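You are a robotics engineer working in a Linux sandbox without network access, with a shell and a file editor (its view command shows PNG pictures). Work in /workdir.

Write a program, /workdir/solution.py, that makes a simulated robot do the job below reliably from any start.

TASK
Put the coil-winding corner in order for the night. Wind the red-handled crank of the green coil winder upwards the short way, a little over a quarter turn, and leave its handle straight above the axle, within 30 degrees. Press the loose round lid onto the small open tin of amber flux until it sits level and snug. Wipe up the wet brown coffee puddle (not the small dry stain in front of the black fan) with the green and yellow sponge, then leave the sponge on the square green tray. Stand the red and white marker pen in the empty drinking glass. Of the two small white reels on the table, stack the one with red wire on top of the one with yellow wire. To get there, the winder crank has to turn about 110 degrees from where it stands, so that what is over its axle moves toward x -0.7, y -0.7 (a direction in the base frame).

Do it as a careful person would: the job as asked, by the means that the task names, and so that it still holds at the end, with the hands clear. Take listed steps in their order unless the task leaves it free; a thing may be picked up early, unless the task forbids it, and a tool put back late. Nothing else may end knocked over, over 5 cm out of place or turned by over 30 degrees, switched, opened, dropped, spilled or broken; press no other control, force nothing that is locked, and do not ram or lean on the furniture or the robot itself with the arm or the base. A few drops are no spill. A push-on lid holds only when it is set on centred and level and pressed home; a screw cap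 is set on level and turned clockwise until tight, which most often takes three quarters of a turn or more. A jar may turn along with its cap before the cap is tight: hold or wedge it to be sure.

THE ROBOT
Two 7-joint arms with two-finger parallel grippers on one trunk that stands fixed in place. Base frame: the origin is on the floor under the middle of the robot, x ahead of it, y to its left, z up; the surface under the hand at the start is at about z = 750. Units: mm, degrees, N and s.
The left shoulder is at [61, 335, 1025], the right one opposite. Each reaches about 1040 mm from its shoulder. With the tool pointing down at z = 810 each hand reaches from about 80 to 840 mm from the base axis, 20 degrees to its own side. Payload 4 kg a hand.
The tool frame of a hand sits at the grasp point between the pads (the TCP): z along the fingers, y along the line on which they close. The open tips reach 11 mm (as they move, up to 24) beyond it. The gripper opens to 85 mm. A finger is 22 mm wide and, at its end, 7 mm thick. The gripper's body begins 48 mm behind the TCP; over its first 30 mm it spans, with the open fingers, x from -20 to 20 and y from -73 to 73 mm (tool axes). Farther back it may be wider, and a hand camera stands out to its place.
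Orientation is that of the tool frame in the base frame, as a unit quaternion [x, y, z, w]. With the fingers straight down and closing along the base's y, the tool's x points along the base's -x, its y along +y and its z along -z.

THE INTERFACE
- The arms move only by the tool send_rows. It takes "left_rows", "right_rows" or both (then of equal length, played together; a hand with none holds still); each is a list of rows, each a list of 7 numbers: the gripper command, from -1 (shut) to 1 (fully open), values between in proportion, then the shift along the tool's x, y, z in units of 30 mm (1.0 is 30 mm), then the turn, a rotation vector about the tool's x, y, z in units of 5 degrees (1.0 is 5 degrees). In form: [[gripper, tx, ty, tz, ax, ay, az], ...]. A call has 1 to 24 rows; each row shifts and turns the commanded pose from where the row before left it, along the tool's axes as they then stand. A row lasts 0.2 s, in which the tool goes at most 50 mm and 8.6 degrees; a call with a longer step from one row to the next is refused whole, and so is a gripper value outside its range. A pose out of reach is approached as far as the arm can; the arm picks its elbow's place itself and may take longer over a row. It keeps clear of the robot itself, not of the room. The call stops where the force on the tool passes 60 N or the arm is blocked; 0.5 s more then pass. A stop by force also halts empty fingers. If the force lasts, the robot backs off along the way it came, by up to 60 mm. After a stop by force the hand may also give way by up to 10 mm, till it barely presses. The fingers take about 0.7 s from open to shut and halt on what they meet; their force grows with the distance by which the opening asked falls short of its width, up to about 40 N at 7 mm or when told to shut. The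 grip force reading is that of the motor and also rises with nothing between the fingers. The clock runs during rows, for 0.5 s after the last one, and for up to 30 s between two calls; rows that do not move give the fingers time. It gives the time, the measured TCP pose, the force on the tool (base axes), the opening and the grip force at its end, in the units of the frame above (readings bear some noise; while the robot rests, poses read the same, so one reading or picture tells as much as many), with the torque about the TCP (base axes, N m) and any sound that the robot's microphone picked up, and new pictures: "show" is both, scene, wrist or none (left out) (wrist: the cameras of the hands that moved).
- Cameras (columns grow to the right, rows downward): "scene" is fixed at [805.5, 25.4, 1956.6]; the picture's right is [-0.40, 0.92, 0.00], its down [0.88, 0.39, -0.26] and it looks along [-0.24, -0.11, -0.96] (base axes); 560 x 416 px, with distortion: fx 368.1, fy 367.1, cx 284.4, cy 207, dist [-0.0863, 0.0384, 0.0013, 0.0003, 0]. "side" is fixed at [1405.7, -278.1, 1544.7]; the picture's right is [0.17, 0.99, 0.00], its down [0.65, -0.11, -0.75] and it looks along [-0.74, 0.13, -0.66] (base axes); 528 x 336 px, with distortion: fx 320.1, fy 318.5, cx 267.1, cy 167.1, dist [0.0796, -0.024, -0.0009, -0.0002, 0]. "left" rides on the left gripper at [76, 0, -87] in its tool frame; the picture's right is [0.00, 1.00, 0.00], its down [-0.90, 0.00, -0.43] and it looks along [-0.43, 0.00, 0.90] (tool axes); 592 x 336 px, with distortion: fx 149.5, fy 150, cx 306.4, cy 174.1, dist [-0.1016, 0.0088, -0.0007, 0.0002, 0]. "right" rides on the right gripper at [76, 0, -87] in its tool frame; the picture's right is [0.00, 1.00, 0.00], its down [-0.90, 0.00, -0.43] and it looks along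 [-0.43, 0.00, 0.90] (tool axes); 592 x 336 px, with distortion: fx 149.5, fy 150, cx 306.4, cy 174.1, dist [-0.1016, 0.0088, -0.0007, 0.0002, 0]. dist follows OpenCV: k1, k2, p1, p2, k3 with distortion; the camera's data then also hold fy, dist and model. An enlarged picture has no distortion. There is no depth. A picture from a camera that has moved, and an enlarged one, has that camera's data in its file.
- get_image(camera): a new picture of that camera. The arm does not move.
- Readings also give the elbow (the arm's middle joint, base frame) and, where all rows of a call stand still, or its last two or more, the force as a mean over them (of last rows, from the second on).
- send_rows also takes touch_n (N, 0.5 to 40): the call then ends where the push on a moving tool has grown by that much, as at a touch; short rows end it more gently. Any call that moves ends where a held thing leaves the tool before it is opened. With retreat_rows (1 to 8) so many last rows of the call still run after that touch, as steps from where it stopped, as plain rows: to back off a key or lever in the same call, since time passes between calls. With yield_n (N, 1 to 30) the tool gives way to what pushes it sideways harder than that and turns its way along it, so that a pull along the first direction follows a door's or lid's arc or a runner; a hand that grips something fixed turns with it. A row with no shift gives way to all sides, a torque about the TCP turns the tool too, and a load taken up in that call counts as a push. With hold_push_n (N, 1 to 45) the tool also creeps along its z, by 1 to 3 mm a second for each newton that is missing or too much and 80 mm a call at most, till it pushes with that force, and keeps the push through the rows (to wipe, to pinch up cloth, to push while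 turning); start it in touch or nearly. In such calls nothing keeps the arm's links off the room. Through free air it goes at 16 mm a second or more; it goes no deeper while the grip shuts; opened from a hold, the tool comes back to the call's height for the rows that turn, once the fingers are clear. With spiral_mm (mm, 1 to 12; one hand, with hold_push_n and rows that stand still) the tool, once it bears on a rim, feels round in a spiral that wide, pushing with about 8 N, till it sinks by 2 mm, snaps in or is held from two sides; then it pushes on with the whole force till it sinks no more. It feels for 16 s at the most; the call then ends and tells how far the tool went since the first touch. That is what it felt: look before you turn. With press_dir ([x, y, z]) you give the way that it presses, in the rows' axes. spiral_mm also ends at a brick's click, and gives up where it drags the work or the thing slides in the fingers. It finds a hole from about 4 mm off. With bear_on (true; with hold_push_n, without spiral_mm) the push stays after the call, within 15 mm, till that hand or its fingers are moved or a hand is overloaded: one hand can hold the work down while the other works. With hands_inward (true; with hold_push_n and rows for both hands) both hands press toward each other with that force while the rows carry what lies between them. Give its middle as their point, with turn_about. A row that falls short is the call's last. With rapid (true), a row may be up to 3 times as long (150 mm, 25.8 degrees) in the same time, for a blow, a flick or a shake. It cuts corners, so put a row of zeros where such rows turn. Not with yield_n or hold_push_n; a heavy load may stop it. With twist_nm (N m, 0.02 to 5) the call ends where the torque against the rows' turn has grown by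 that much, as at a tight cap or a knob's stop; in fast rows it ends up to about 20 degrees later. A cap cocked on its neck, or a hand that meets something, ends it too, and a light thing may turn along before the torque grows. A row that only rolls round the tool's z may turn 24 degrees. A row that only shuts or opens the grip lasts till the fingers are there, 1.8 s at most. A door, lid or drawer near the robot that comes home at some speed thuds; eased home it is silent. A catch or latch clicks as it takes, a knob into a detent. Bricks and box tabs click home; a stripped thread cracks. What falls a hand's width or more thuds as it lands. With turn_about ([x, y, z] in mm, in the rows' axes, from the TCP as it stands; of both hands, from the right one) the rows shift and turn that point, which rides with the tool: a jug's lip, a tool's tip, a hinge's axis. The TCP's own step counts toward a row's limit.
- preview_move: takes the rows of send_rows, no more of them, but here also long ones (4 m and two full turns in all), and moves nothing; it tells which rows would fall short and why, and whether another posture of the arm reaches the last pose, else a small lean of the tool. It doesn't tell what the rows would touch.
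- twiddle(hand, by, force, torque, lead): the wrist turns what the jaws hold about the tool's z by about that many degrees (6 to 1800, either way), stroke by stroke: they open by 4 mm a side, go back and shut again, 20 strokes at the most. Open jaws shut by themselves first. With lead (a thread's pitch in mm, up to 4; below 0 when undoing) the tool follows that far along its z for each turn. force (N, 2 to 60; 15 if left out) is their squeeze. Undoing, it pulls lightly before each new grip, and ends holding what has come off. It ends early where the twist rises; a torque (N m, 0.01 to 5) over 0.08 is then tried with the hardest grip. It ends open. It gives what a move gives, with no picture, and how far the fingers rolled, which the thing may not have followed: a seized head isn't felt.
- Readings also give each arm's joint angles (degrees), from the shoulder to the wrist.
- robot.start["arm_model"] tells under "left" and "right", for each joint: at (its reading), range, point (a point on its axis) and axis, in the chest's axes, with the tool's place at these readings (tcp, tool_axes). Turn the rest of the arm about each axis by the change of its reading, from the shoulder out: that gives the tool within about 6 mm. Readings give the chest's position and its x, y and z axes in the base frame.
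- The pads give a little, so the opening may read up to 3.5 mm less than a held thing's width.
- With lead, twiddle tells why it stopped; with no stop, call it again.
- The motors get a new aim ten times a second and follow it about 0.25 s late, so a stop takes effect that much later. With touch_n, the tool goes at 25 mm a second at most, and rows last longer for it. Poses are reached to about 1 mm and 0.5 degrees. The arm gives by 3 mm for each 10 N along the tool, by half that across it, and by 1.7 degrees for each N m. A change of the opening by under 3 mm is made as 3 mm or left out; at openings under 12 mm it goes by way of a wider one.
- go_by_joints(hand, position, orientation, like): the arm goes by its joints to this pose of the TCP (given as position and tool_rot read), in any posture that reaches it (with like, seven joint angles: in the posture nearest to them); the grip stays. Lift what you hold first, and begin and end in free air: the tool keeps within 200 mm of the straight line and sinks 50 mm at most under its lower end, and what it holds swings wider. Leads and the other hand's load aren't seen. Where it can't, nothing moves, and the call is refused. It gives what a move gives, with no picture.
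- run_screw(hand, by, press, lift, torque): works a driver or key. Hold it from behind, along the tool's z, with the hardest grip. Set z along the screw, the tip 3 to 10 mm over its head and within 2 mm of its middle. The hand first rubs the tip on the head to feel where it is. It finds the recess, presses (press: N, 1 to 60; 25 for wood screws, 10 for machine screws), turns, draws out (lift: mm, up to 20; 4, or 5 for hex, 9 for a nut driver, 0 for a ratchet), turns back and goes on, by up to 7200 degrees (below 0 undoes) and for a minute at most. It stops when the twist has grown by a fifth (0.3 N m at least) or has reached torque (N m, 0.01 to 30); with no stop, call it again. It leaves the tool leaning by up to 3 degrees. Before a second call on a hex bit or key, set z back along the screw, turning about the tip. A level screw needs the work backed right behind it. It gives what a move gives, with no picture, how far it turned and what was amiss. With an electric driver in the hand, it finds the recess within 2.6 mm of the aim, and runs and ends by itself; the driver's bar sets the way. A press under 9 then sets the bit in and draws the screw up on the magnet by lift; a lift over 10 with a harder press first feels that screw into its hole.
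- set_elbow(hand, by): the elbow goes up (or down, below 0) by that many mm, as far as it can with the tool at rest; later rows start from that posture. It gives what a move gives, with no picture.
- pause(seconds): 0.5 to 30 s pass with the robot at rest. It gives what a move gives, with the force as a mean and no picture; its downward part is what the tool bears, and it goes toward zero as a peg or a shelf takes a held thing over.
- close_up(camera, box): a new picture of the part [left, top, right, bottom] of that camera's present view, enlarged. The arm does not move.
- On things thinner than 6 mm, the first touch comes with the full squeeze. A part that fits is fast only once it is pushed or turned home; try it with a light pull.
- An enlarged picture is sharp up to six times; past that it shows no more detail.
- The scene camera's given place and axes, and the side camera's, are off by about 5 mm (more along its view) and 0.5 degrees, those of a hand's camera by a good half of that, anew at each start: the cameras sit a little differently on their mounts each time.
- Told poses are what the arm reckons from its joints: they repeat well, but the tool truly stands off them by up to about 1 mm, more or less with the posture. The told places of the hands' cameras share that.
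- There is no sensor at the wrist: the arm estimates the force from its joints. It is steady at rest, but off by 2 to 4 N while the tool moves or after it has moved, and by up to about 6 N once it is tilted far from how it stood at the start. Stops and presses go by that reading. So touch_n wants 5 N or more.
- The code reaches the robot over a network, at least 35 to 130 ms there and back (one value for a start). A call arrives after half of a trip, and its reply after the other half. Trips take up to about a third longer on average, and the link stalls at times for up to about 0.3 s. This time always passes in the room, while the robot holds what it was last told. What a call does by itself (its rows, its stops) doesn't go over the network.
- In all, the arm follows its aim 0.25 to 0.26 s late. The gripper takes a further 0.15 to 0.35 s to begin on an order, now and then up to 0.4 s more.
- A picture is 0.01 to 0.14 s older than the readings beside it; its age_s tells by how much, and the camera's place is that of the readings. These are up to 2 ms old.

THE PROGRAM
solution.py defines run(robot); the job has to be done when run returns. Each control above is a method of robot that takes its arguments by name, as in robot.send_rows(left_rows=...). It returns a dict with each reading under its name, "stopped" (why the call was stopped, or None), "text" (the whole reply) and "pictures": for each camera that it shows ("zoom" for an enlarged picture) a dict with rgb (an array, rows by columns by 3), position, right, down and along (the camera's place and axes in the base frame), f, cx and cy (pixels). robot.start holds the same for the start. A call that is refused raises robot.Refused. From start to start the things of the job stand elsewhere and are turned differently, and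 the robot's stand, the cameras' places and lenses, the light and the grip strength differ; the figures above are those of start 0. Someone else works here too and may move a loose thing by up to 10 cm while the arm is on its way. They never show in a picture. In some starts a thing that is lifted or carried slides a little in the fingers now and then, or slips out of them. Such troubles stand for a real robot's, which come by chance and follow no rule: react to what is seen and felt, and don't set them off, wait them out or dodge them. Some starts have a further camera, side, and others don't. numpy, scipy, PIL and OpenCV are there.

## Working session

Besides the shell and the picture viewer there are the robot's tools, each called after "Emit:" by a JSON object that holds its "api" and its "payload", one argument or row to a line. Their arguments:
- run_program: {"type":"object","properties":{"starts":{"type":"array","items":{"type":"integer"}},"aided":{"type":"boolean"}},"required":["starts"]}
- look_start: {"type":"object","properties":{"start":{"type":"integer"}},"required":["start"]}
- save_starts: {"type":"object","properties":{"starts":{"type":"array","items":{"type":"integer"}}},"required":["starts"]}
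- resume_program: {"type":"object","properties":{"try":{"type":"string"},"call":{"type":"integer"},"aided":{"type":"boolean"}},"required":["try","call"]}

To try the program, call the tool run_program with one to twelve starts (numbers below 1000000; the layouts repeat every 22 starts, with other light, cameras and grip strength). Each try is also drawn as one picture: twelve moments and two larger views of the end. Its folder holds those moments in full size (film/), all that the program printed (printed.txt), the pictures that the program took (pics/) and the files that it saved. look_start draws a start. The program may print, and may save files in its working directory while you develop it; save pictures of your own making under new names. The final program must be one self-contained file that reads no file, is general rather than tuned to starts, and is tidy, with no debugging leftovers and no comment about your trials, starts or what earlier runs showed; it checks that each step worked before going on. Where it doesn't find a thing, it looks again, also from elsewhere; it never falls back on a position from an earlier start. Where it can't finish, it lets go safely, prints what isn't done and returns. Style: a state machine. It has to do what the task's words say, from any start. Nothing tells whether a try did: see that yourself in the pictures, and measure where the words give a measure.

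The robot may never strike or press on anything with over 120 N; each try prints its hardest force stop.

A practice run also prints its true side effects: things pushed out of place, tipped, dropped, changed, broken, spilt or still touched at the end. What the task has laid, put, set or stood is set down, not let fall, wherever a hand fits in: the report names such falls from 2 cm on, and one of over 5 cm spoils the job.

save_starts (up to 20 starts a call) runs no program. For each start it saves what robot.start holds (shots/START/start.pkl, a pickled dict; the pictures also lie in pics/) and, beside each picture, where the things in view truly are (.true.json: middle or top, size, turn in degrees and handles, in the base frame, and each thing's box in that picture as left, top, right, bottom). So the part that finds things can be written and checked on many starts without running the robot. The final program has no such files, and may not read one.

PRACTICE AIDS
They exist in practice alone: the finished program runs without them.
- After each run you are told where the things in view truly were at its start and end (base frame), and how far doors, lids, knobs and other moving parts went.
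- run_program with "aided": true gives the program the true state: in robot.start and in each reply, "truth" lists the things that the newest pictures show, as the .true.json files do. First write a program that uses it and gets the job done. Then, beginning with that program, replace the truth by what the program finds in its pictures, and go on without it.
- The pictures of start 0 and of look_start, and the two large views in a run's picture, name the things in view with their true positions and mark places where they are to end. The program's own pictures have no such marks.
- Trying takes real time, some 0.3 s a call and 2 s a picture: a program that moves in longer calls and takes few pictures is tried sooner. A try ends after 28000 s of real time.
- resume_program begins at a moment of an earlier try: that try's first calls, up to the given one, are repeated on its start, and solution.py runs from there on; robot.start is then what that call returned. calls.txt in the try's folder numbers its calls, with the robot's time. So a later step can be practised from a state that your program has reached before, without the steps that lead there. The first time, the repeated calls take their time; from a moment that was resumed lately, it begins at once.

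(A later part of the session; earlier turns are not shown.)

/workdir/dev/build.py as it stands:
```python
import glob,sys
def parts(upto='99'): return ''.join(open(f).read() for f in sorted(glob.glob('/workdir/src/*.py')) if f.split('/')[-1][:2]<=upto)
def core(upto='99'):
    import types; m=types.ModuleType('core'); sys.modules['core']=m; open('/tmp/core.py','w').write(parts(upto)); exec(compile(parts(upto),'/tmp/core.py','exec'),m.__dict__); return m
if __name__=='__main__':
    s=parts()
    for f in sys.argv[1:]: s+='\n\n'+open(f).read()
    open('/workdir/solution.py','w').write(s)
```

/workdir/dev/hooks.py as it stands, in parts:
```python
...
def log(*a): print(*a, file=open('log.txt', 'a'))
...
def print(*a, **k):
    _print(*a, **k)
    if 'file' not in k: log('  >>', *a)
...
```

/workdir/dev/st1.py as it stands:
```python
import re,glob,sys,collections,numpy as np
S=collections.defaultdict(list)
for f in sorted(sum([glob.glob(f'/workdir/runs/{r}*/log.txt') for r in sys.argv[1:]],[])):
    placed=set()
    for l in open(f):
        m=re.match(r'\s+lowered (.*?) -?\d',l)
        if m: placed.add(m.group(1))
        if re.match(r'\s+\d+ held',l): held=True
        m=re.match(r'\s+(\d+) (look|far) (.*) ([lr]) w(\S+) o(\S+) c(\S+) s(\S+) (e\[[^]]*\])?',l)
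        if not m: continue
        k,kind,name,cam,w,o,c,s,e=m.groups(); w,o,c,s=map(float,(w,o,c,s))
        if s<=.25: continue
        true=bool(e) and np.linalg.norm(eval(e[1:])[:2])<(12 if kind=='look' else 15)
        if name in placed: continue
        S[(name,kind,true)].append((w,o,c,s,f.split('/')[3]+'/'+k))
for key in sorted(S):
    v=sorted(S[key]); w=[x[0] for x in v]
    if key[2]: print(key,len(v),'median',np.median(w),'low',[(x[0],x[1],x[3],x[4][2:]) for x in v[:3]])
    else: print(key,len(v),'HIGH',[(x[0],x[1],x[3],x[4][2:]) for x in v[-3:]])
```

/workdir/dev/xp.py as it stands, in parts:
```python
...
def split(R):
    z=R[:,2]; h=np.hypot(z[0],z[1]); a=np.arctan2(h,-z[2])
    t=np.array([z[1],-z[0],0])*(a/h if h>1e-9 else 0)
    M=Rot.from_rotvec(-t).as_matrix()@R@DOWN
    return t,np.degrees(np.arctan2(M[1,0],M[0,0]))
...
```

Emit:
{"api": "run_program", "payload": {
  "starts": [103,71,100,93,51,82,96,27,20,87],
  "aided": true
}}

```text
start 103: the program ran to its end; ended at 105 s after 94 calls; force stops 0; side effects: sponge was laid on the spill, not wiped over it; picture: runs/017_start103/film.png
truly, at the start (base frame, mm): winder crank middle [556.0, -187.0, 839.0], turned to 70.0 degrees (shut 0.0, open 360.0); flux tin middle [447.0, -476.0, 761.0], turned 8.0 degrees; sponge middle [405.0, -362.0, 766.0]; pin tray middle [325.0, -638.0, 760.0], turned 174.0 degrees; marker pen middle [369.0, -796.0, 759.0], turned 78.0 degrees; rinsing glass middle [336.0, -942.0, 796.0], turned 96.0 degrees; wire reel middle [250.0, -414.0, 768.0], turned 173.0 degrees; wire reel middle [631.0, -79.0, 768.0], turned 149.0 degrees; counter reset button middle [545.0, -170.0, 876.0], slid to -0.0 (shut 0.0, open 2.0); copper wire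 spool middle [660.0, -242.0, 812.0], turned to 0.0 degrees (shut 0.0, open 360.0); alcohol dispenser middle [740.0, -80.0, 793.0], turned -90.0 degrees; soldering station heater switch middle [553.0, -588.0, 829.0], turned to 8.0 degrees (shut 8.0, open -8.0); fan rotor middle [596.0, -440.0, 842.0], turned to 0.0 degrees (shut 0.0, open 360.0); heat dial middle [555.0, -642.0, 834.0], turned to -60.0 degrees (shut -120.0, open 120.0); soldering station power switch middle [526.0, -592.0, 786.0], turned to 8.0 degrees (shut 8.0, open -8.0); fume fan switch middle [548.0, -440.0, 780.0], turned to 8.0 degrees (shut 8.0, open -8.0)
truly, at the end (base frame, mm): winder crank middle [556.0, -187.0, 839.0], turned to 70.0 degrees (shut 0.0, open 360.0); flux tin middle [447.0, -476.0, 761.0], turned 8.0 degrees; sponge middle [405.0, -362.0, 766.0]; pin tray middle [325.0, -638.0, 760.0], turned 174.0 degrees; marker pen middle [369.0, -796.0, 759.0], turned 78.0 degrees; rinsing glass middle [336.0, -942.0, 796.0], turned 96.0 degrees; wire reel middle [250.0, -414.0, 768.0], turned 173.0 degrees; wire reel middle [631.0, -79.0, 768.0], turned 149.0 degrees; soldering iron middle [554.0, -745.0, 790.0], turned -90.0 degrees; sensor circuit board middle [480.0, -825.0, 758.0], turned -90.0 degrees; volts dial middle [506.0, -944.0, 805.0], turned to 0.0 degrees (shut -120.0, open 120.0); supply power switch middle [511.0, -899.0, 780.0], turned to 8.0 degrees (shut 8.0, open -8.0); heat dial middle [555.0, -642.0, 834.0], turned to -60.0 degrees (shut -120.0, open 120.0); spare steel ball middle [560.0, -810.0, 759.0], turned -90.0 degrees; brass ball middle [560.0, -840.0, 759.0], turned -90.0 degrees; soldering iron cord middle [461.0, -625.0, 757.0]
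truly, parts that move: winder crank turns from 0 (shut) to 360 (open) degrees: 70 at the start, 70 to 70 on the way, 70 at the end; counter reset button slides from 0 (shut) to 2 (open) mm: -0 at the start, -0 to -0 on the way, -0 at the end; copper wire spool turns from 0 (shut) to 360 (open) degrees: 0 at the start, 0 to 0 on the way, 0 at the end; soldering station heater switch turns from 8 (shut) to -8 (open) degrees: 8 at the start, 8 to 8 on the way, 8 at the end; fan rotor turns from 0 (shut) to 360 (open) degrees: 0 at the start, 0 to 0 on the way, 0 at the end; heat dial turns from -120 (shut) to 120 (open) degrees: -60 at the start, -60 to -60 on the way, -60 at the end; soldering station power switch turns from 8 (shut) to -8 (open) degrees: 8 at the start, 8 to 8 on the way, 8 at the end; fume fan switch turns from 8 (shut) to -8 (open) degrees: 8 at the start, 8 to 8 on the way, 8 at the end
Not done: wind the crank up
Not done: press the lid onto the tin
Not done: wipe up the coffee
Not done: leave the sponge on the tray
Not done: stand the pen in the glass
Not done: stack the red reel on the yellow one

start 71: the program ran to its end; ended at 86 s after 84 calls; force stops 0; side effects: sponge was laid on the spill, not wiped over it; picture: runs/017_start71/film.png
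truly, at the start (base frame, mm): winder crank middle [606.0, -187.0, 839.0], turned to 70.0 degrees (shut 0.0, open 360.0); flux tin middle [438.0, -500.0, 761.0], turned 41.0 degrees; sponge middle [490.0, -392.0, 766.0]; pin tray middle [385.0, -630.0, 760.0], turned -90.0 degrees; marker pen middle [334.0, -1024.0, 759.0], turned 149.0 degrees; rinsing glass middle [409.0, -844.0, 796.0], turned 114.0 degrees; wire reel middle [503.0, -224.0, 768.0], turned -24.0 degrees; wire reel middle [388.0, -162.0, 768.0], turned -12.0 degrees; counter reset button middle [595.0, -170.0, 876.0], slid to -0.0 (shut 0.0, open 2.0); flux tin lid middle [310.0, -500.0, 754.0], turned -90.0 degrees; soldering station heater switch middle [603.0, -588.0, 829.0], turned to 8.0 degrees (shut 8.0, open -8.0); heat dial middle [605.0, -642.0, 834.0], turned to -60.0 degrees (shut -120.0, open 120.0); soldering iron cord middle [511.0, -625.0, 757.0]; soldering station power switch middle [576.0, -592.0, 786.0], turned to 8.0 degrees (shut 8.0, open -8.0); copper wire spool middle [710.0, -242.0, 812.0], turned to 0.0 degrees (shut 0.0, open 360.0); fan rotor middle [646.0, -440.0, 842.0], turned to 0.0 degrees (shut 0.0, open 360.0)
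truly, at the end (base frame, mm): winder crank middle [606.0, -187.0, 839.0], turned to 70.0 degrees (shut 0.0, open 360.0); flux tin middle [438.0, -500.0, 761.0], turned 41.0 degrees; sponge middle [490.0, -392.0, 766.0]; pin tray middle [385.0, -630.0, 760.0], turned -90.0 degrees; marker pen middle [334.0, -1024.0, 759.0], turned 149.0 degrees; rinsing glass middle [409.0, -844.0, 796.0], turned 114.0 degrees; wire reel middle [503.0, -224.0, 768.0], turned -24.0 degrees; wire reel middle [388.0, -162.0, 768.0], turned -12.0 degrees; counter reset button middle [595.0, -170.0, 876.0], slid to -0.0 (shut 0.0, open 2.0); copper wire spool middle [710.0, -242.0, 812.0], turned to 0.0 degrees (shut 0.0, open 360.0); alcohol dispenser middle [790.0, -80.0, 793.0], turned -90.0 degrees; fan rotor middle [646.0, -440.0, 842.0], turned to 0.0 degrees (shut 0.0, open 360.0); fume fan cord middle [765.0, -273.0, 762.0]; fume fan middle [635.0, -440.0, 829.0], turned -90.0 degrees; fume fan switch middle [598.0, -440.0, 780.0], turned to 8.0 degrees (shut 8.0, open -8.0); fume fan plug middle [888.0, -181.0, 795.0], turned -90.0 degrees
truly, parts that move: winder crank turns from 0 (shut) to 360 (open) degrees: 70 at the start, 70 to 70 on the way, 70 at the end; counter reset button slides from 0 (shut) to 2 (open) mm: -0 at the start, -0 to -0 on the way, -0 at the end; soldering station heater switch turns from 8 (shut) to -8 (open) degrees: 8 at the start, 8 to 8 on the way, 8 at the end; heat dial turns from -120 (shut) to 120 (open) degrees: -60 at the start, -60 to -60 on the way, -60 at the end; soldering station power switch turns from 8 (shut) to -8 (open) degrees: 8 at the start, 8 to 8 on the way, 8 at the end; copper wire spool turns from 0 (shut) to 360 (open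) degrees: 0 at the start, 0 to 0 on the way, 0 at the end; fan rotor turns from 0 (shut) to 360 (open) degrees: 0 at the start, 0 to 0 on the way, 0 at the end; fume fan switch turns from 8 (shut) to -8 (open) degrees: 8 at the start, 8 to 8 on the way, 8 at the end
Not done: wind the crank up
Not done: press the lid onto the tin
Not done: wipe up the coffee
Not done: leave the sponge on the tray
Not done: stand the pen in the glass
Not done: stack the red reel on the yellow one

start 100: the program ran to its end; ended at 107 s after 91 calls; force stops 0; side effects: sponge was laid on the spill, not wiped over it; picture: runs/017_start100/film.png
truly, at the start (base frame, mm): winder crank middle [606.0, 363.0, 839.0], turned to 70.0 degrees (shut 0.0, open 360.0); flux tin middle [411.0, 78.0, 761.0], turned -92.0 degrees; sponge middle [456.0, 184.0, 766.0]; pin tray middle [314.0, -104.0, 760.0], turned 94.0 degrees; marker pen middle [384.0, -403.0, 759.0], turned -17.0 degrees; rinsing glass middle [404.0, -275.0, 796.0], turned -14.0 degrees; wire reel middle [617.0, 311.0, 768.0], turned 162.0 degrees; wire reel middle [303.0, 373.0, 768.0], turned -139.0 degrees; counter reset button middle [595.0, 380.0, 876.0], slid to -0.0 (shut 0.0, open 2.0); soldering station heater switch middle [603.0, -38.0, 829.0], turned to 8.0 degrees (shut 8.0, open -8.0); heat dial middle [605.0, -92.0, 834.0], turned to -60.0 degrees (shut -120.0, open 120.0); flux tin lid middle [310.0, 50.0, 754.0], turned -90.0 degrees; soldering iron cord middle [511.0, -75.0, 757.0]; soldering iron middle [604.0, -195.0, 790.0], turned -90.0 degrees; fan rotor middle [646.0, 110.0, 842.0], turned to 0.0 degrees (shut 0.0, open 360.0); soldering station middle [634.0, -75.0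, 787.0], turned -90.0 degrees
truly, at the end (base frame, mm): winder crank middle [606.0, 363.0, 839.0], turned to 70.0 degrees (shut 0.0, open 360.0); flux tin middle [411.0, 78.0, 761.0], turned -92.0 degrees; sponge middle [456.0, 184.0, 766.0]; pin tray middle [314.0, -104.0, 760.0], turned 94.0 degrees; marker pen middle [384.0, -403.0, 759.0], turned -17.0 degrees; rinsing glass middle [404.0, -275.0, 796.0], turned -14.0 degrees; wire reel middle [617.0, 311.0, 768.0], turned 162.0 degrees; wire reel middle [303.0, 373.0, 768.0], turned -139.0 degrees; volts dial middle [556.0, -394.0, 805.0], turned to 0.0 degrees (shut -120.0, open 120.0); banana plug middle [548.0, -418.0, 770.0], turned -90.0 degrees; supply power switch middle [561.0, -349.0, 780.0], turned to 8.0 degrees (shut 8.0, open -8.0); counter reset button middle [595.0, 380.0, 876.0], slid to -0.0 (shut 0.0, open 2.0); power lead middle [568.0, -501.0, 786.0]; power lead middle [570.0, -512.0, 788.0]; arm switch middle [535.0, -578.0, 800.0], turned to 8.0 degrees (shut 8.0, open -8.0); bench power supply middle [629.0, -390.0, 812.0], turned -90.0 degrees
truly, parts that move: winder crank turns from 0 (shut) to 360 (open) degrees: 70 at the start, 70 to 70 on the way, 70 at the end; counter reset button slides from 0 (shut) to 2 (open) mm: -0 at the start, -0 to -0 on the way, -0 at the end; soldering station heater switch turns from 8 (shut) to -8 (open) degrees: 8 at the start, 8 to 8 on the way, 8 at the end; heat dial turns from -120 (shut) to 120 (open) degrees: -60 at the start, -60 to -60 on the way, -60 at the end; fan rotor turns from 0 (shut) to 360 (open) degrees: 0 at the start, 0 to 0 on the way, 0 at the end; soldering station power switch turns from 8 (shut) to -8 (open) degrees: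 8 at the start, 8 to 8 on the way, 8 at the end; arm switch turns from 8 (shut) to -8 (open) degrees: 8 at the start, 8 to 8 on the way, 8 at the end; auto switch turns from 8 (shut) to -8 (open) degrees: 8 at the start, 8 to 8 on the way, 8 at the end
Not done: wind the crank up
Not done: press the lid onto the tin
Not done: wipe up the coffee
Not done: leave the sponge on the tray
Not done: stand the pen in the glass
Not done: stack the red reel on the yellow one

start 93: the program ran to its end; ended at 84 s after 74 calls; force stops 0; side effects: sponge was laid on the spill, not wiped over it; picture: runs/017_start93/film.png
truly, at the start (base frame, mm): winder crank middle [606.0, -187.0, 839.0], turned to 70.0 degrees (shut 0.0, open 360.0); flux tin middle [438.0, -500.0, 761.0], turned 41.0 degrees; sponge middle [490.0, -392.0, 766.0]; pin tray middle [385.0, -630.0, 760.0], turned -90.0 degrees; marker pen middle [334.0, -1024.0, 759.0], turned 149.0 degrees; rinsing glass middle [409.0, -844.0, 796.0], turned 114.0 degrees; wire reel middle [503.0, -224.0, 768.0], turned -24.0 degrees; wire reel middle [388.0, -162.0, 768.0], turned -12.0 degrees; counter reset button middle [595.0, -170.0, 876.0], slid to -0.0 (shut 0.0, open 2.0); fan rotor middle [646.0, -440.0, 842.0], turned to 0.0 degrees (shut 0.0, open 360.0); soldering station heater switch middle [603.0, -588.0, 829.0], turned to 8.0 degrees (shut 8.0, open -8.0); heat dial middle [605.0, -642.0, 834.0], turned to -60.0 degrees (shut -120.0, open 120.0); fume fan switch middle [598.0, -440.0, 780.0], turned to 8.0 degrees (shut 8.0, open -8.0); soldering station power switch middle [576.0, -592.0, 786.0], turned to 8.0 degrees (shut 8.0, open -8.0); copper wire spool middle [710.0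, -242.0, 812.0], turned to 0.0 degrees (shut 0.0, open 360.0); fume fan middle [635.0, -440.0, 829.0], turned -90.0 degrees
truly, at the end (base frame, mm): winder crank middle [606.0, -187.0, 839.0], turned to 70.0 degrees (shut 0.0, open 360.0); flux tin middle [438.0, -500.0, 761.0], turned 41.0 degrees; sponge middle [490.0, -392.0, 766.0]; pin tray middle [385.0, -630.0, 760.0], turned -90.0 degrees; marker pen middle [334.0, -1024.0, 759.0], turned 149.0 degrees; rinsing glass middle [409.0, -844.0, 796.0], turned 114.0 degrees; wire reel middle [503.0, -224.0, 768.0], turned -24.0 degrees; wire reel middle [388.0, -162.0, 768.0], turned -12.0 degrees; counter reset button middle [595.0, -170.0, 876.0], slid to -0.0 (shut 0.0, open 2.0); copper wire spool middle [710.0, -242.0, 812.0], turned to 0.0 degrees (shut 0.0, open 360.0); alcohol dispenser middle [790.0, -80.0, 793.0], turned -90.0 degrees; fan rotor middle [646.0, -440.0, 842.0], turned to 0.0 degrees (shut 0.0, open 360.0); fume fan cord middle [765.0, -273.0, 762.0]; fume fan middle [635.0, -440.0, 829.0], turned -90.0 degrees; fume fan switch middle [598.0, -440.0, 780.0], turned to 8.0 degrees (shut 8.0, open -8.0); fume fan plug middle [888.0, -181.0, 795.0], turned -90.0 degrees
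truly, parts that move: winder crank turns from 0 (shut) to 360 (open) degrees: 70 at the start, 70 to 70 on the way, 70 at the end; counter reset button slides from 0 (shut) to 2 (open) mm: -0 at the start, -0 to -0 on the way, -0 at the end; fan rotor turns from 0 (shut) to 360 (open) degrees: 0 at the start, 0 to 0 on the way, 0 at the end; soldering station heater switch turns from 8 (shut) to -8 (open) degrees: 8 at the start, 8 to 8 on the way, 8 at the end; heat dial turns from -120 (shut) to 120 (open) degrees: -60 at the start, -60 to -60 on the way, -60 at the end; fume fan switch turns from 8 (shut) to -8 (open) degrees: 8 at the start, 8 to 8 on the way, 8 at the end; soldering station power switch turns from 8 (shut) to -8 (open) degrees: 8 at the start, 8 to 8 on the way, 8 at the end; copper wire spool turns from 0 (shut) to 360 (open) degrees: 0 at the start, 0 to 0 on the way, 0 at the end
Not done: wind the crank up
Not done: press the lid onto the tin
Not done: wipe up the coffee
Not done: leave the sponge on the tray
Not done: stand the pen in the glass
Not done: stack the red reel on the yellow one

start 51: the program ran to its end; ended at 101 s after 76 calls; force stops 0; side effects: sponge was laid on the spill, not wiped over it; picture: runs/017_start51/film.png
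truly, at the start (base frame, mm): winder crank middle [561.0, 296.0, 839.0], turned to 70.0 degrees (shut 0.0, open 360.0); flux tin middle [653.0, -83.0, 761.0], turned -135.0 degrees; sponge middle [631.0, 50.0, 766.0]; pin tray middle [738.0, -169.0, 760.0], turned -144.0 degrees; marker pen middle [706.0, -317.0, 759.0], turned 177.0 degrees; rinsing glass middle [936.0, -352.0, 796.0], turned 51.0 degrees; wire reel middle [383.0, 119.0, 768.0], turned 55.0 degrees; wire reel middle [429.0, 341.0, 768.0], turned 23.0 degrees; counter reset button middle [541.0, 301.0, 876.0], slid to -0.0 (shut 0.0, open 2.0); flux tin lid middle [573.0, -134.0, 754.0], turned -45.0 degrees
truly, at the end (base frame, mm): winder crank middle [561.0, 296.0, 839.0], turned to 70.0 degrees (shut 0.0, open 360.0); flux tin middle [653.0, -83.0, 761.0], turned -135.0 degrees; sponge middle [631.0, 50.0, 766.0]; pin tray middle [738.0, -169.0, 760.0], turned -144.0 degrees; marker pen middle [706.0, -317.0, 759.0], turned 177.0 degrees; rinsing glass middle [936.0, -352.0, 796.0], turned 51.0 degrees; wire reel middle [383.0, 119.0, 768.0], turned 55.0 degrees; wire reel middle [429.0, 341.0, 768.0], turned 23.0 degrees; counter reset button middle [541.0, 301.0, 876.0], slid to -0.0 (shut 0.0, open 2.0); flux tin lid middle [573.0, -134.0, 754.0], turned -45.0 degrees; alcohol dispenser middle [615.0, 502.0, 793.0], turned -45.0 degrees; soldering iron cord middle [803.0, -80.0, 757.0]; soldering iron middle [954.0, -100.0, 790.0], turned -45.0 degrees; sensor circuit board middle [958.0, -209.0, 758.0], turned -45.0 degrees; heat dial middle [882.0, -26.0, 834.0], turned to -60.0 degrees (shut -120.0, open 120.0); soldering station heater switch middle [842.0, 10.0, 829.0], turned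 to 8.0 degrees (shut 8.0, open -8.0)
truly, parts that move: winder crank turns from 0 (shut) to 360 (open) degrees: 70 at the start, 70 to 70 on the way, 70 at the end; counter reset button slides from 0 (shut) to 2 (open) mm: -0 at the start, -0 to -0 on the way, -0 at the end; copper wire spool turns from 0 (shut) to 360 (open) degrees: 0 at the start, 0 to 0 on the way, 0 at the end; fan rotor turns from 0 (shut) to 360 (open) degrees: 0 at the start, 0 to 0 on the way, 0 at the end; fume fan switch turns from 8 (shut) to -8 (open) degrees: 8 at the start, 8 to 8 on the way, 8 at the end; heat dial turns from -120 (shut) to 120 (open) degrees: -60 at the start, -60 to -60 on the way, -60 at the end; soldering station heater switch turns from 8 (shut) to -8 (open) degrees: 8 at the start, 8 to 8 on the way, 8 at the end
Not done: wind the crank up
Not done: press the lid onto the tin
Not done: wipe up the coffee
Not done: leave the sponge on the tray
Not done: stand the pen in the glass
Not done: stack the red reel on the yellow one

start 82: the program ran to its end; ended at 80 s after 65 calls; force stops 0; side effects: sponge was laid on the spill, not wiped over it; picture: runs/017_start82/film.png
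truly, at the start (base frame, mm): winder crank middle [806.0, 163.0, 839.0], turned to 70.0 degrees (shut 0.0, open 360.0); flux tin middle [649.0, -134.0, 761.0], turned 94.0 degrees; sponge middle [656.0, -19.0, 766.0]; pin tray middle [559.0, -284.0, 760.0], turned -115.0 degrees; marker pen middle [576.0, -566.0, 759.0], turned 46.0 degrees; rinsing glass middle [529.0, -418.0, 796.0], turned -25.0 degrees; wire reel middle [828.0, 90.0, 768.0], turned 121.0 degrees; wire reel middle [847.0, 337.0, 768.0], turned -173.0 degrees; flux tin lid middle [510.0, -150.0, 754.0], turned -90.0 degrees
truly, at the end (base frame, mm): winder crank middle [806.0, 163.0, 839.0], turned to 70.0 degrees (shut 0.0, open 360.0); flux tin middle [649.0, -134.0, 761.0], turned 94.0 degrees; sponge middle [656.0, -19.0, 766.0]; pin tray middle [559.0, -284.0, 760.0], turned -115.0 degrees; marker pen middle [576.0, -566.0, 759.0], turned 46.0 degrees; rinsing glass middle [529.0, -418.0, 796.0], turned -25.0 degrees; wire reel middle [828.0, 90.0, 768.0], turned 121.0 degrees; wire reel middle [847.0, 337.0, 768.0], turned -173.0 degrees; volts dial middle [756.0, -594.0, 805.0], turned to 0.0 degrees (shut -120.0, open 120.0); supply power switch middle [761.0, -549.0, 780.0], turned to 8.0 degrees (shut 8.0, open -8.0); banana plug middle [748.0, -618.0, 770.0], turned -90.0 degrees; banana plug middle [748.0, -637.0, 770.0], turned -90.0 degrees; sensor circuit board middle [730.0, -475.0, 758.0], turned -90.0 degrees; bench power supply middle [829.0, -590.0, 812.0], turned -90.0 degrees; power lead middle [768.0, -701.0, 786.0]; power lead middle [770.0, -711.0, 788.0]
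truly, parts that move: winder crank turns from 0 (shut) to 360 (open) degrees: 70 at the start, 70 to 70 on the way, 70 at the end; volts dial turns from -120 (shut) to 120 (open) degrees: 0 at the start, 0 to 0 on the way, 0 at the end; arm switch turns from 8 (shut) to -8 (open) degrees: 8 at the start, 8 to 8 on the way, 8 at the end; supply power switch turns from 8 (shut) to -8 (open) degrees: 8 at the start, 8 to 8 on the way, 8 at the end
Not done: wind the crank up
Not done: press the lid onto the tin
Not done: wipe up the coffee
Not done: leave the sponge on the tray
Not done: stand the pen in the glass
Not done: stack the red reel on the yellow one

start 96: the program ran to its end; ended at 79 s after 68 calls; force stops 0; side effects: sponge was laid on the spill, not wiped over it; picture: runs/017_start96/film.png
truly, at the start (base frame, mm): winder crank middle [561.0, 226.0, 839.0], turned to 70.0 degrees (shut 0.0, open 360.0); flux tin middle [488.0, -184.0, 761.0], turned 45.0 degrees; sponge middle [594.0, -45.0, 766.0]; pin tray middle [755.0, -230.0, 760.0], turned -134.0 degrees; marker pen middle [777.0, -408.0, 759.0], turned 120.0 degrees; rinsing glass middle [644.0, -323.0, 796.0], turned 102.0 degrees; wire reel middle [625.0, 180.0, 768.0], turned 12.0 degrees; wire reel middle [319.0, 2.0, 768.0], turned -150.0 degrees; counter reset button middle [541.0, 230.0, 876.0], slid to -0.0 (shut 0.0, open 2.0); flux tin lid middle [573.0, -205.0, 754.0], turned -45.0 degrees; copper wire spool middle [673.0, 260.0, 812.0], turned to 0.0 degrees (shut 0.0, open 360.0); fan rotor middle [768.0, 75.0, 842.0], turned to 0.0 degrees (shut 0.0, open 360.0)
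truly, at the end (base frame, mm): winder crank middle [561.0, 226.0, 839.0], turned to 70.0 degrees (shut 0.0, open 360.0); flux tin middle [488.0, -184.0, 761.0], turned 45.0 degrees; sponge middle [594.0, -45.0, 766.0]; pin tray middle [755.0, -230.0, 760.0], turned -134.0 degrees; marker pen middle [777.0, -408.0, 759.0], turned 120.0 degrees; rinsing glass middle [644.0, -323.0, 796.0], turned 102.0 degrees; wire reel middle [625.0, 180.0, 768.0], turned 12.0 degrees; wire reel middle [319.0, 2.0, 768.0], turned -150.0 degrees; counter reset button middle [541.0, 230.0, 876.0], slid to -0.0 (shut 0.0, open 2.0); copper wire spool middle [673.0, 260.0, 812.0], turned to 0.0 degrees (shut 0.0, open 360.0); alcohol dispenser middle [615.0, 432.0, 793.0], turned -45.0 degrees; fume fan cord middle [734.0, 278.0, 762.0]; fan rotor middle [768.0, 75.0, 842.0], turned to 0.0 degrees (shut 0.0, open 360.0); fume fan middle [760.0, 67.0, 829.0], turned -45.0 degrees; fume fan switch middle [734.0, 41.0, 780.0], turned to 8.0 degrees (shut 8.0, open -8.0); fume fan plug middle [756.0, 430.0, 795.0], turned -45.0 degrees
truly, parts that move: winder crank turns from 0 (shut) to 360 (open) degrees: 70 at the start, 70 to 70 on the way, 70 at the end; counter reset button slides from 0 (shut) to 2 (open) mm: -0 at the start, -0 to -0 on the way, -0 at the end; copper wire spool turns from 0 (shut) to 360 (open) degrees: 0 at the start, 0 to 0 on the way, 0 at the end; fan rotor turns from 0 (shut) to 360 (open) degrees: 0 at the start, 0 to 0 on the way, 0 at the end; fume fan switch turns from 8 (shut) to -8 (open) degrees: 8 at the start, 8 to 8 on the way, 8 at the end
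Not done: wind the crank up
Not done: press the lid onto the tin
Not done: wipe up the coffee
Not done: leave the sponge on the tray
Not done: stand the pen in the glass
Not done: stack the red reel on the yellow one

start 27: the program ran to its end; ended at 74 s after 71 calls; force stops 0; side effects: sponge was laid on the spill, not wiped over it; picture: runs/017_start27/film.png
truly, at the start (base frame, mm): winder crank middle [606.0, -187.0, 839.0], turned to 70.0 degrees (shut 0.0, open 360.0); flux tin middle [438.0, -500.0, 761.0], turned 41.0 degrees; sponge middle [490.0, -392.0, 766.0]; pin tray middle [385.0, -630.0, 760.0], turned -90.0 degrees; marker pen middle [334.0, -1024.0, 759.0], turned 149.0 degrees; rinsing glass middle [409.0, -844.0, 796.0], turned 114.0 degrees; wire reel middle [503.0, -224.0, 768.0], turned -24.0 degrees; wire reel middle [388.0, -162.0, 768.0], turned -12.0 degrees; soldering station heater switch middle [603.0, -588.0, 829.0], turned to 8.0 degrees (shut 8.0, open -8.0); fan rotor middle [646.0, -440.0, 842.0], turned to 0.0 degrees (shut 0.0, open 360.0); counter reset button middle [595.0, -170.0, 876.0], slid to -0.0 (shut 0.0, open 2.0); heat dial middle [605.0, -642.0, 834.0], turned to -60.0 degrees (shut -120.0, open 120.0); flux tin lid middle [310.0, -500.0, 754.0], turned -90.0 degrees; fume fan switch middle [598.0, -440.0, 780.0], turned to 8.0 degrees (shut 8.0, open -8.0); fume fan middle [635.0, -440.0, 829.0], turned -90.0 degrees; soldering iron cord middle [511.0, -625.0, 757.0]
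truly, at the end (base frame, mm): winder crank middle [606.0, -187.0, 839.0], turned to 70.0 degrees (shut 0.0, open 360.0); flux tin middle [438.0, -500.0, 761.0], turned 41.0 degrees; sponge middle [490.0, -392.0, 766.0]; pin tray middle [385.0, -630.0, 760.0], turned -90.0 degrees; marker pen middle [334.0, -1024.0, 759.0], turned 149.0 degrees; rinsing glass middle [409.0, -844.0, 796.0], turned 114.0 degrees; wire reel middle [503.0, -224.0, 768.0], turned -24.0 degrees; wire reel middle [388.0, -162.0, 768.0], turned -12.0 degrees; counter reset button middle [595.0, -170.0, 876.0], slid to -0.0 (shut 0.0, open 2.0); copper wire spool middle [710.0, -242.0, 812.0], turned to 0.0 degrees (shut 0.0, open 360.0); alcohol dispenser middle [790.0, -80.0, 793.0], turned -90.0 degrees; fume fan cord middle [765.0, -273.0, 762.0]; fan rotor middle [646.0, -440.0, 842.0], turned to 0.0 degrees (shut 0.0, open 360.0); fume fan middle [635.0, -440.0, 829.0], turned -90.0 degrees; fume fan switch middle [598.0, -440.0, 780.0], turned to 8.0 degrees (shut 8.0, open -8.0); fume fan plug middle [888.0, -181.0, 795.0], turned -90.0 degrees
truly, parts that move: winder crank turns from 0 (shut) to 360 (open) degrees: 70 at the start, 70 to 70 on the way, 70 at the end; soldering station heater switch turns from 8 (shut) to -8 (open) degrees: 8 at the start, 8 to 8 on the way, 8 at the end; fan rotor turns from 0 (shut) to 360 (open) degrees: 0 at the start, 0 to 0 on the way, 0 at the end; counter reset button slides from 0 (shut) to 2 (open) mm: -0 at the start, -0 to -0 on the way, -0 at the end; heat dial turns from -120 (shut) to 120 (open) degrees: -60 at the start, -60 to -60 on the way, -60 at the end; fume fan switch turns from 8 (shut) to -8 (open) degrees: 8 at the start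, 8 to 8 on the way, 8 at the end; soldering station power switch turns from 8 (shut) to -8 (open) degrees: 8 at the start, 8 to 8 on the way, 8 at the end; copper wire spool turns from 0 (shut) to 360 (open) degrees: 0 at the start, 0 to 0 on the way, 0 at the end
Not done: wind the crank up
Not done: press the lid onto the tin
Not done: wipe up the coffee
Not done: leave the sponge on the tray
Not done: stand the pen in the glass
Not done: stack the red reel on the yellow one

start 20: the program ran to its end; ended at 129 s after 106 calls; force stops 0; side effects: sponge was laid on the spill, not wiped over it; picture: runs/017_start20/film.png
truly, at the start (base frame, mm): winder crank middle [606.0, 263.0, 839.0], turned to 70.0 degrees (shut 0.0, open 360.0); flux tin middle [496.0, -34.0, 761.0], turned 172.0 degrees; sponge middle [516.0, 76.0, 766.0]; pin tray middle [390.0, -171.0, 760.0], turned 20.0 degrees; marker pen middle [394.0, -528.0, 759.0], turned -27.0 degrees; rinsing glass middle [363.0, -423.0, 796.0], turned -89.0 degrees; wire reel middle [514.0, 216.0, 768.0], turned -4.0 degrees; wire reel middle [449.0, 350.0, 768.0], turned -133.0 degrees; soldering station heater switch middle [603.0, -138.0, 829.0], turned to 8.0 degrees (shut 8.0, open -8.0); heat dial middle [605.0, -192.0, 834.0], turned to -60.0 degrees (shut -120.0, open 120.0); fan rotor middle [646.0, 10.0, 842.0], turned to 0.0 degrees (shut 0.0, open 360.0); counter reset button middle [595.0, 280.0, 876.0], slid to -0.0 (shut 0.0, open 2.0); soldering iron cord middle [511.0, -175.0, 757.0]; fume fan switch middle [598.0, 10.0, 780.0], turned to 8.0 degrees (shut 8.0, open -8.0); flux tin lid middle [310.0, -50.0, 754.0], turned -90.0 degrees; fume fan middle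 [635.0, 10.0, 829.0], turned -90.0 degrees
truly, at the end (base frame, mm): winder crank middle [606.0, 263.0, 839.0], turned to 70.0 degrees (shut 0.0, open 360.0); flux tin middle [496.0, -34.0, 761.0], turned 172.0 degrees; sponge middle [516.0, 76.0, 766.0]; pin tray middle [390.0, -171.0, 760.0], turned 20.0 degrees; marker pen middle [394.0, -528.0, 759.0], turned -27.0 degrees; rinsing glass middle [363.0, -423.0, 796.0], turned -89.0 degrees; wire reel middle [514.0, 216.0, 768.0], turned -4.0 degrees; wire reel middle [449.0, 350.0, 768.0], turned -133.0 degrees; volts dial middle [556.0, -494.0, 805.0], turned to 0.0 degrees (shut -120.0, open 120.0); banana plug middle [548.0, -518.0, 770.0], turned -90.0 degrees; power lead middle [568.0, -601.0, 786.0]; arm switch middle [535.0, -678.0, 800.0], turned to 8.0 degrees (shut 8.0, open -8.0); power lead middle [570.0, -612.0, 788.0]; bench power supply middle [629.0, -490.0, 812.0], turned -90.0 degrees; auto switch middle [535.0, -712.0, 800.0], turned to 8.0 degrees (shut 8.0, open -8.0); driver power plug middle [603.0, -676.0, 817.0], turned -90.0 degrees
truly, parts that move: winder crank turns from 0 (shut) to 360 (open) degrees: 70 at the start, 70 to 70 on the way, 70 at the end; soldering station heater switch turns from 8 (shut) to -8 (open) degrees: 8 at the start, 8 to 8 on the way, 8 at the end; heat dial turns from -120 (shut) to 120 (open) degrees: -60 at the start, -60 to -60 on the way, -60 at the end; fan rotor turns from 0 (shut) to 360 (open) degrees: 0 at the start, 0 to 0 on the way, 0 at the end; counter reset button slides from 0 (shut) to 2 (open) mm: -0 at the start, -0 to -0 on the way, -0 at the end; fume fan switch turns from 8 (shut) to -8 (open) degrees: 8 at the start, 8 to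 8 on the way, 8 at the end; soldering station power switch turns from 8 (shut) to -8 (open) degrees: 8 at the start, 8 to 8 on the way, 8 at the end; volts dial turns from -120 (shut) to 120 (open) degrees: 0 at the start, 0 to 0 on the way, 0 at the end
Not done: wind the crank up
Not done: press the lid onto the tin
Not done: wipe up the coffee
Not done: leave the sponge on the tray
Not done: stand the pen in the glass
Not done: stack the red reel on the yellow one

start 87: the program ran to its end; ended at 85 s after 72 calls; force stops 0; side effects: sponge was laid on the spill, not wiped over it; picture: runs/017_start87/film.png
truly, at the start (base frame, mm): winder crank middle [525.0, 261.0, 839.0], turned to 70.0 degrees (shut 0.0, open 360.0); flux tin middle [516.0, -72.0, 761.0], turned -60.0 degrees; sponge middle [568.0, 21.0, 766.0]; pin tray middle [694.0, -238.0, 760.0], turned 106.0 degrees; marker pen middle [696.0, -394.0, 759.0], turned -47.0 degrees; rinsing glass middle [907.0, -403.0, 796.0], turned 102.0 degrees; wire reel middle [568.0, 203.0, 768.0], turned -97.0 degrees; wire reel middle [385.0, 340.0, 768.0], turned -68.0 degrees; counter reset button middle [505.0, 265.0, 876.0], slid to -0.0 (shut 0.0, open 2.0); copper wire spool middle [638.0, 296.0, 812.0], turned to 0.0 degrees (shut 0.0, open 360.0); flux tin lid middle [537.0, -169.0, 754.0], turned -45.0 degrees; fan rotor middle [733.0, 111.0, 842.0], turned to 0.0 degrees (shut 0.0, open 360.0); fume fan middle [725.0, 103.0, 829.0], turned -45.0 degrees; fume fan cord middle [699.0, 313.0, 762.0]; fume fan switch middle [698.0, 76.0, 780.0], turned to 8.0 degrees (shut 8.0, open -8.0); alcohol dispenser middle [580.0, 467.0, 793.0], turned -45.0 degrees
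truly, at the end (base frame, mm): winder crank middle [525.0, 261.0, 839.0], turned to 70.0 degrees (shut 0.0, open 360.0); flux tin middle [516.0, -72.0, 761.0], turned -60.0 degrees; sponge middle [568.0, 21.0, 766.0]; pin tray middle [694.0, -238.0, 760.0], turned 106.0 degrees; marker pen middle [696.0, -394.0, 759.0], turned -47.0 degrees; rinsing glass middle [907.0, -403.0, 796.0], turned 102.0 degrees; wire reel middle [568.0, 203.0, 768.0], turned -97.0 degrees; wire reel middle [385.0, 340.0, 768.0], turned -68.0 degrees; counter reset button middle [505.0, 265.0, 876.0], slid to -0.0 (shut 0.0, open 2.0); alcohol dispenser middle [580.0, 467.0, 793.0], turned -45.0 degrees; sensor circuit board middle [923.0, -244.0, 758.0], turned -45.0 degrees; flux tin lid middle [537.0, -169.0, 754.0], turned -45.0 degrees; soldering iron middle [919.0, -135.0, 790.0], turned -45.0 degrees; soldering iron cord middle [768.0, -115.0, 757.0]; volts dial middle [1026.0, -309.0, 805.0], turned to 0.0 degrees (shut -120.0, open 120.0); supply power switch middle [997.0, -274.0, 780.0], turned to 8.0 degrees (shut 8.0, open -8.0)
truly, parts that move: winder crank turns from 0 (shut) to 360 (open) degrees: 70 at the start, 70 to 70 on the way, 70 at the end; counter reset button slides from 0 (shut) to 2 (open) mm: -0 at the start, -0 to -0 on the way, -0 at the end; copper wire spool turns from 0 (shut) to 360 (open) degrees: 0 at the start, 0 to 0 on the way, 0 at the end; fan rotor turns from 0 (shut) to 360 (open) degrees: 0 at the start, 0 to 0 on the way, 0 at the end; fume fan switch turns from 8 (shut) to -8 (open) degrees: 8 at the start, 8 to 8 on the way, 8 at the end; volts dial turns from -120 (shut) to 120 (open) degrees: 0 at the start, 0 to 0 on the way, 0 at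 the end; heat dial turns from -120 (shut) to 120 (open) degrees: -60 at the start, -60 to -60 on the way, -60 at the end; supply power switch turns from 8 (shut) to -8 (open) degrees: 8 at the start, 8 to 8 on the way, 8 at the end
Not done: wind the crank up
Not done: press the lid onto the tin
Not done: wipe up the coffee
Not done: leave the sponge on the tray
Not done: stand the pen in the glass
Not done: stack the red reel on the yellow one
```

```bash
cd /workdir; sed -i 's/(look|far) (.\*) (\[lr\])/(look|far|check) (.*) ([lrs])/; s/kind==.look. else 15/kind!="far" else 15/' dev/st1.py; python3 dev/st1.py 017 | grep check | cut -c1-200; for d in runs/017*; do echo "== $d $(grep -E 'REJ|>> [A-Z_]*:|FOUND|search' $d/log.txt | cut -c1-100 | tr '\n' '|' | sed 's/  */ /g')"; done | cut -c1-700
```

```text
('glass', 'check', np.True_) 10 median 0.925 low [(0.87, 0.87, 1.0, '7_start93/14'), (0.88, 0.88, 1.0, '7_start87/14'), (0.89, 0.89, 1.0, '7_start103/17')]
('lid', 'check', False) 14 HIGH [(0.85, 0.82, 1.0, '7_start20/11'), (0.88, 0.84, 1.0, '7_start87/12'), (0.89, 0.89, 1.0, '7_start100/13')]
('lid', 'check', np.True_) 4 median 0.88 low [(0.62, 0.62, 0.37, '7_start27/13'), (0.86, 0.85, 1.0, '7_start93/12'), (0.9, 0.91, 1.0, '7_start71/22')]
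('pen', 'check', np.False_) 7 HIGH [(0.55, 0.57, 1.0, '7_start20/21'), (0.55, 0.57, 1.0, '7_start20/19'), (0.65, 0.57, 1.0, '7_start20/13')]
('pen', 'check', np.True_) 10 median 0.84 low [(0.79, 0.71, 1.0, '7_start27/14'), (0.8, 0.71, 1.0, '7_start103/16'), (0.81, 0.75, 1.0, '7_start87/13')]
('red reel', 'check', np.True_) 10 median 0.83 low [(0.75, 0.77, 0.88, '7_start87/15'), (0.8, 0.83, 1.0, '7_start27/16'), (0.81, 0.83, 1.0, '7_start51/15')]
('sponge', 'check', np.True_) 10 median 0.73 low [(0.64, 0.49, 0.63, '7_start93/10'), (0.7, 0.55, 1.0, '7_start51/10'), (0.71, 0.56, 1.0, '7_start103/11')]
('tin', 'check', np.True_) 10 median 0.9299999999999999 low [(0.78, 0.68, 0.55, '7_start93/11'), (0.82, 0.73, 1.0, '7_start87/11'), (0.91, 0.86, 1.0, '7_start100/12')]
('tray', 'check', np.True_) 10 median 0.845 low [(0.72, 0.58, 1.0, '7_start93/9'), (0.74, 0.61, 1.0, '7_start87/9'), (0.82, 0.74, 1.0, '7_start96/9')]
('winder', 'check', np.True_) 10 median 0.605 low [(0.56, 0.36, 1.0, '7_start103/9'), (0.58, 0.43, 1.0, '7_start87/8'), (0.59, 0.42, 1.0, '7_start20/7')]
('yellow reel', 'check', np.False_) 2 HIGH [(0.35, 0.3, 1.0, '7_start93/16'), (0.39, 0.32, 0.89, '7_start100/18')]
('yellow reel', 'check', np.True_) 10 median 0.83 low [(0.75, 0.73, 1.0, '7_start87/16'), (0.79, 0.79, 1.0, '7_start27/17'), (0.79, 0.81, 0.71, '7_start100/21')]
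== runs/017_start100  search yellow reel scene False 17| 18 check yellow reel l w0.39 o0.32 c0.55 s0.89 e[221.7, 167.0, -0.0] REJECTED [839.0, 478.0, 750.0| search yellow reel left False 19| search yellow reel left False 20| search yellow reel left [614.0, 313.0, 750.0] 22|[65] FOUND ALL|
== runs/017_start103  13 check lid s w0.58 o0.49 c0.75 s1.00 REJECTED [986.0, -409.0, 750.0]| 14 check lid s w0.43 o0.14 c1.00 s1.00 REJECTED [573.0, -976.0, 750.0]| search lid scene False 15| 20 check lid r w0.45 o0.19 c0.98 s1.00 REJECTED [739.0, -66.0, 750.0]| 21 check lid r w0.46 o0.23 c0.91 s1.00 REJECTED [824.0, -199.0, 750.0]| 22 check lid r w0.43 o0.20 c0.89 s0.81 REJECTED [773.0, -41.0, 750.0]| search lid right False 23| search lid right [259.0, -501.0, 750.0] 25|[59] FOUND ALL|
== runs/017_start20  12 check pen s w0.47 o0.27 c0.88 s1.00 e[215.9, 7.1, 0.0] REJECTED [610.0, -521.0, 750.0]| 13 check pen s w0.65 o0.57 c0.80 s1.00 e[243.6, 85.1, 0.0] REJECTED [637.0, -443.0, 750.0]| 14 check pen s w0.49 o0.41 c0.66 s1.00 e[120.4, -234.0, -0.0] REJECTED [515.0, -762.0, 750.0]| search pen scene False 15| 19 check pen l w0.55 o0.57 c0.53 s1.00 e[270.0, 469.0, 0.0] REJECTED [663.0, -54.0, 750.0]| search pen left False 20| 21 check pen r w0.55 o0.57 c0.50 s1.00 e[327.2, 536.6, -0.0] REJECTED [733.0, 9.0, 750.0]| 22 check pen r w0.54 o0.55 c0.51 s1.00 e[322.9, 535.4, -0.0] REJECTED [704.0, 1.0, 750.0]| 23 check pen r w0.44 o0.46 c0.41 s1.00 e[316.3, 565.7, 0.0] REJECTED [697.
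== runs/017_start27 [7] FOUND ALL|
== runs/017_start51 [8] FOUND ALL|
== runs/017_start71  13 check lid s w0.42 o0.14 c1.00 s1.00 e[330.8, -496.8, 0.5] REJECTED [640.0, -997.0, 750.0]| search lid scene False 14| 19 check lid r w0.46 o0.18 c1.00 s0.96 REJECTED [789.0, -69.0, 750.0]| 20 check lid r w0.45 o0.18 c1.00 s0.69 REJECTED [825.0, -41.0, 750.0]| search lid right False 21| search lid right [311.0, -499.0, 750.0] 23|[60] FOUND ALL|
== runs/017_start82 [8] FOUND ALL|
== runs/017_start87 [8] FOUND ALL|
== runs/017_start93  16 check yellow reel s w0.35 o0.30 c0.47 s1.00 e[295.1, 170.2, -0.0] REJECTED [796.0, -55.0, 750.0| search yellow reel scene False 17| search yellow reel right [388.0, -163.0, 750.0] 19|[56] FOUND ALL|
== runs/017_start96 [8] FOUND ALL|
```

```bash
cd /workdir; python3 - <<'EOF'
import re,glob,collections
S=collections.defaultdict(list)
for f in sorted(glob.glob('runs/017*/log.txt')):
    for l in open(f):
        m=re.match(r'FALSE (.*) ([lrs]) .* -> w(\S+) o(\S+) c(\S+) s(\S+) (.*)',l)
        if m: S[m.group(1)].append((float(m.group(4)),f"{f.split('/')[1][9:]}{m.group(2)} w{m.group(3)} o{m.group(4)} s{m.group(6)} {m.group(7).strip()}"))
for k,v in S.items(): print(k,len(v),[x[1] for x in sorted(v)[::-1][:6]])
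EOF
```

```text
sponge 31 ['93s w0.81 o0.73 s0.53 tray 20', '51r w0.81 o0.71 s1.00 tray 20', '51r w0.79 o0.68 s1.00 tray 19', '100r w0.77 o0.66 s1.00 tray 25', '100r w0.77 o0.65 s1.00 tray 26', '87r w0.76 o0.64 s1.00 tray 19']
lid 27 ['103s w0.63 o0.45 s1.00 [453.0, -244.0]', '100s w0.53 o0.35 s1.00 [183.0, -904.0]', '87s w0.56 o0.34 s1.00 [513.0, -206.0]', '87l w0.52 o0.28 s1.00 [198.0, 91.0]', '87s w0.50 o0.27 s1.00 [480.0, -226.0]', '96l w0.50 o0.24 s1.00 [195.0, 91.0]']
pen 22 ['20l w0.58 o0.61 s1.00 [72.0, -333.0]', '20s w0.64 o0.57 s1.00 [48.0, -721.0]', '27r w0.50 o0.55 s1.00 [66.0, -321.0]', '71s w0.61 o0.47 s1.00 [44.0, -727.0]', '82s w0.60 o0.46 s1.00 [47.0, -745.0]', '103s w0.60 o0.45 s1.00 [41.0, -754.0]']
red reel 15 ['103r w0.51 o0.77 s1.00 [60.0, -184.0]', '71s w0.45 o0.59 s1.00 lid', '96s w0.47 o0.58 s1.00 lid', '100s w0.58 o0.54 s1.00 glass', '51s w0.42 o0.52 s1.00 lid', '103s w0.39 o0.42 s1.00 lid']
winder 22 ['93r w0.36 o0.27 s0.92 [172.0, 0.0]', '87l w0.42 o0.26 s1.00 [120.0, -1.0]', '96l w0.42 o0.25 s1.00 [118.0, -1.0]', '103s w0.38 o0.25 s1.00 [186.0, -1.0]', '93r w0.36 o0.24 s0.98 [129.0, 1.0]', '27r w0.38 o0.24 s0.98 [129.0, -0.0]']
glass 8 ['27r w0.57 o0.57 s1.00 [-122.0, 131.0] 19', '20l w0.48 o0.48 s1.00 [-115.0, 129.0]', '93r w0.47 o0.47 s1.00 [-115.0, 125.0]', '100l w0.46 o0.46 s0.98 [-34.0, 149.0]', '103r w0.45 o0.45 s1.00 [-108.0, 118.0]', '51l w0.42 o0.42 s1.00 [-135.0, 165.0]']
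tray 6 ['71r w0.59 o0.49 s0.64 sponge', '93r w0.53 o0.41 s0.70 sponge', '103r w0.48 o0.39 s0.70 sponge', '100r w0.41 o0.35 s0.59 [-284.0, -400.0]', '103r w0.33 o0.34 s1.00 sponge', '20l w0.43 o0.32 s1.00 sponge']
tin 4 ['96s w0.50 o0.33 s1.00 [-260.0, -159.0]', '96s w0.51 o0.32 s1.00 [-260.0, -138.0]', '51l w0.44 o0.17 s1.00 [-258.0, -149.0]', '51l w0.44 o0.16 s0.98 [-258.0, -136.0]']
```

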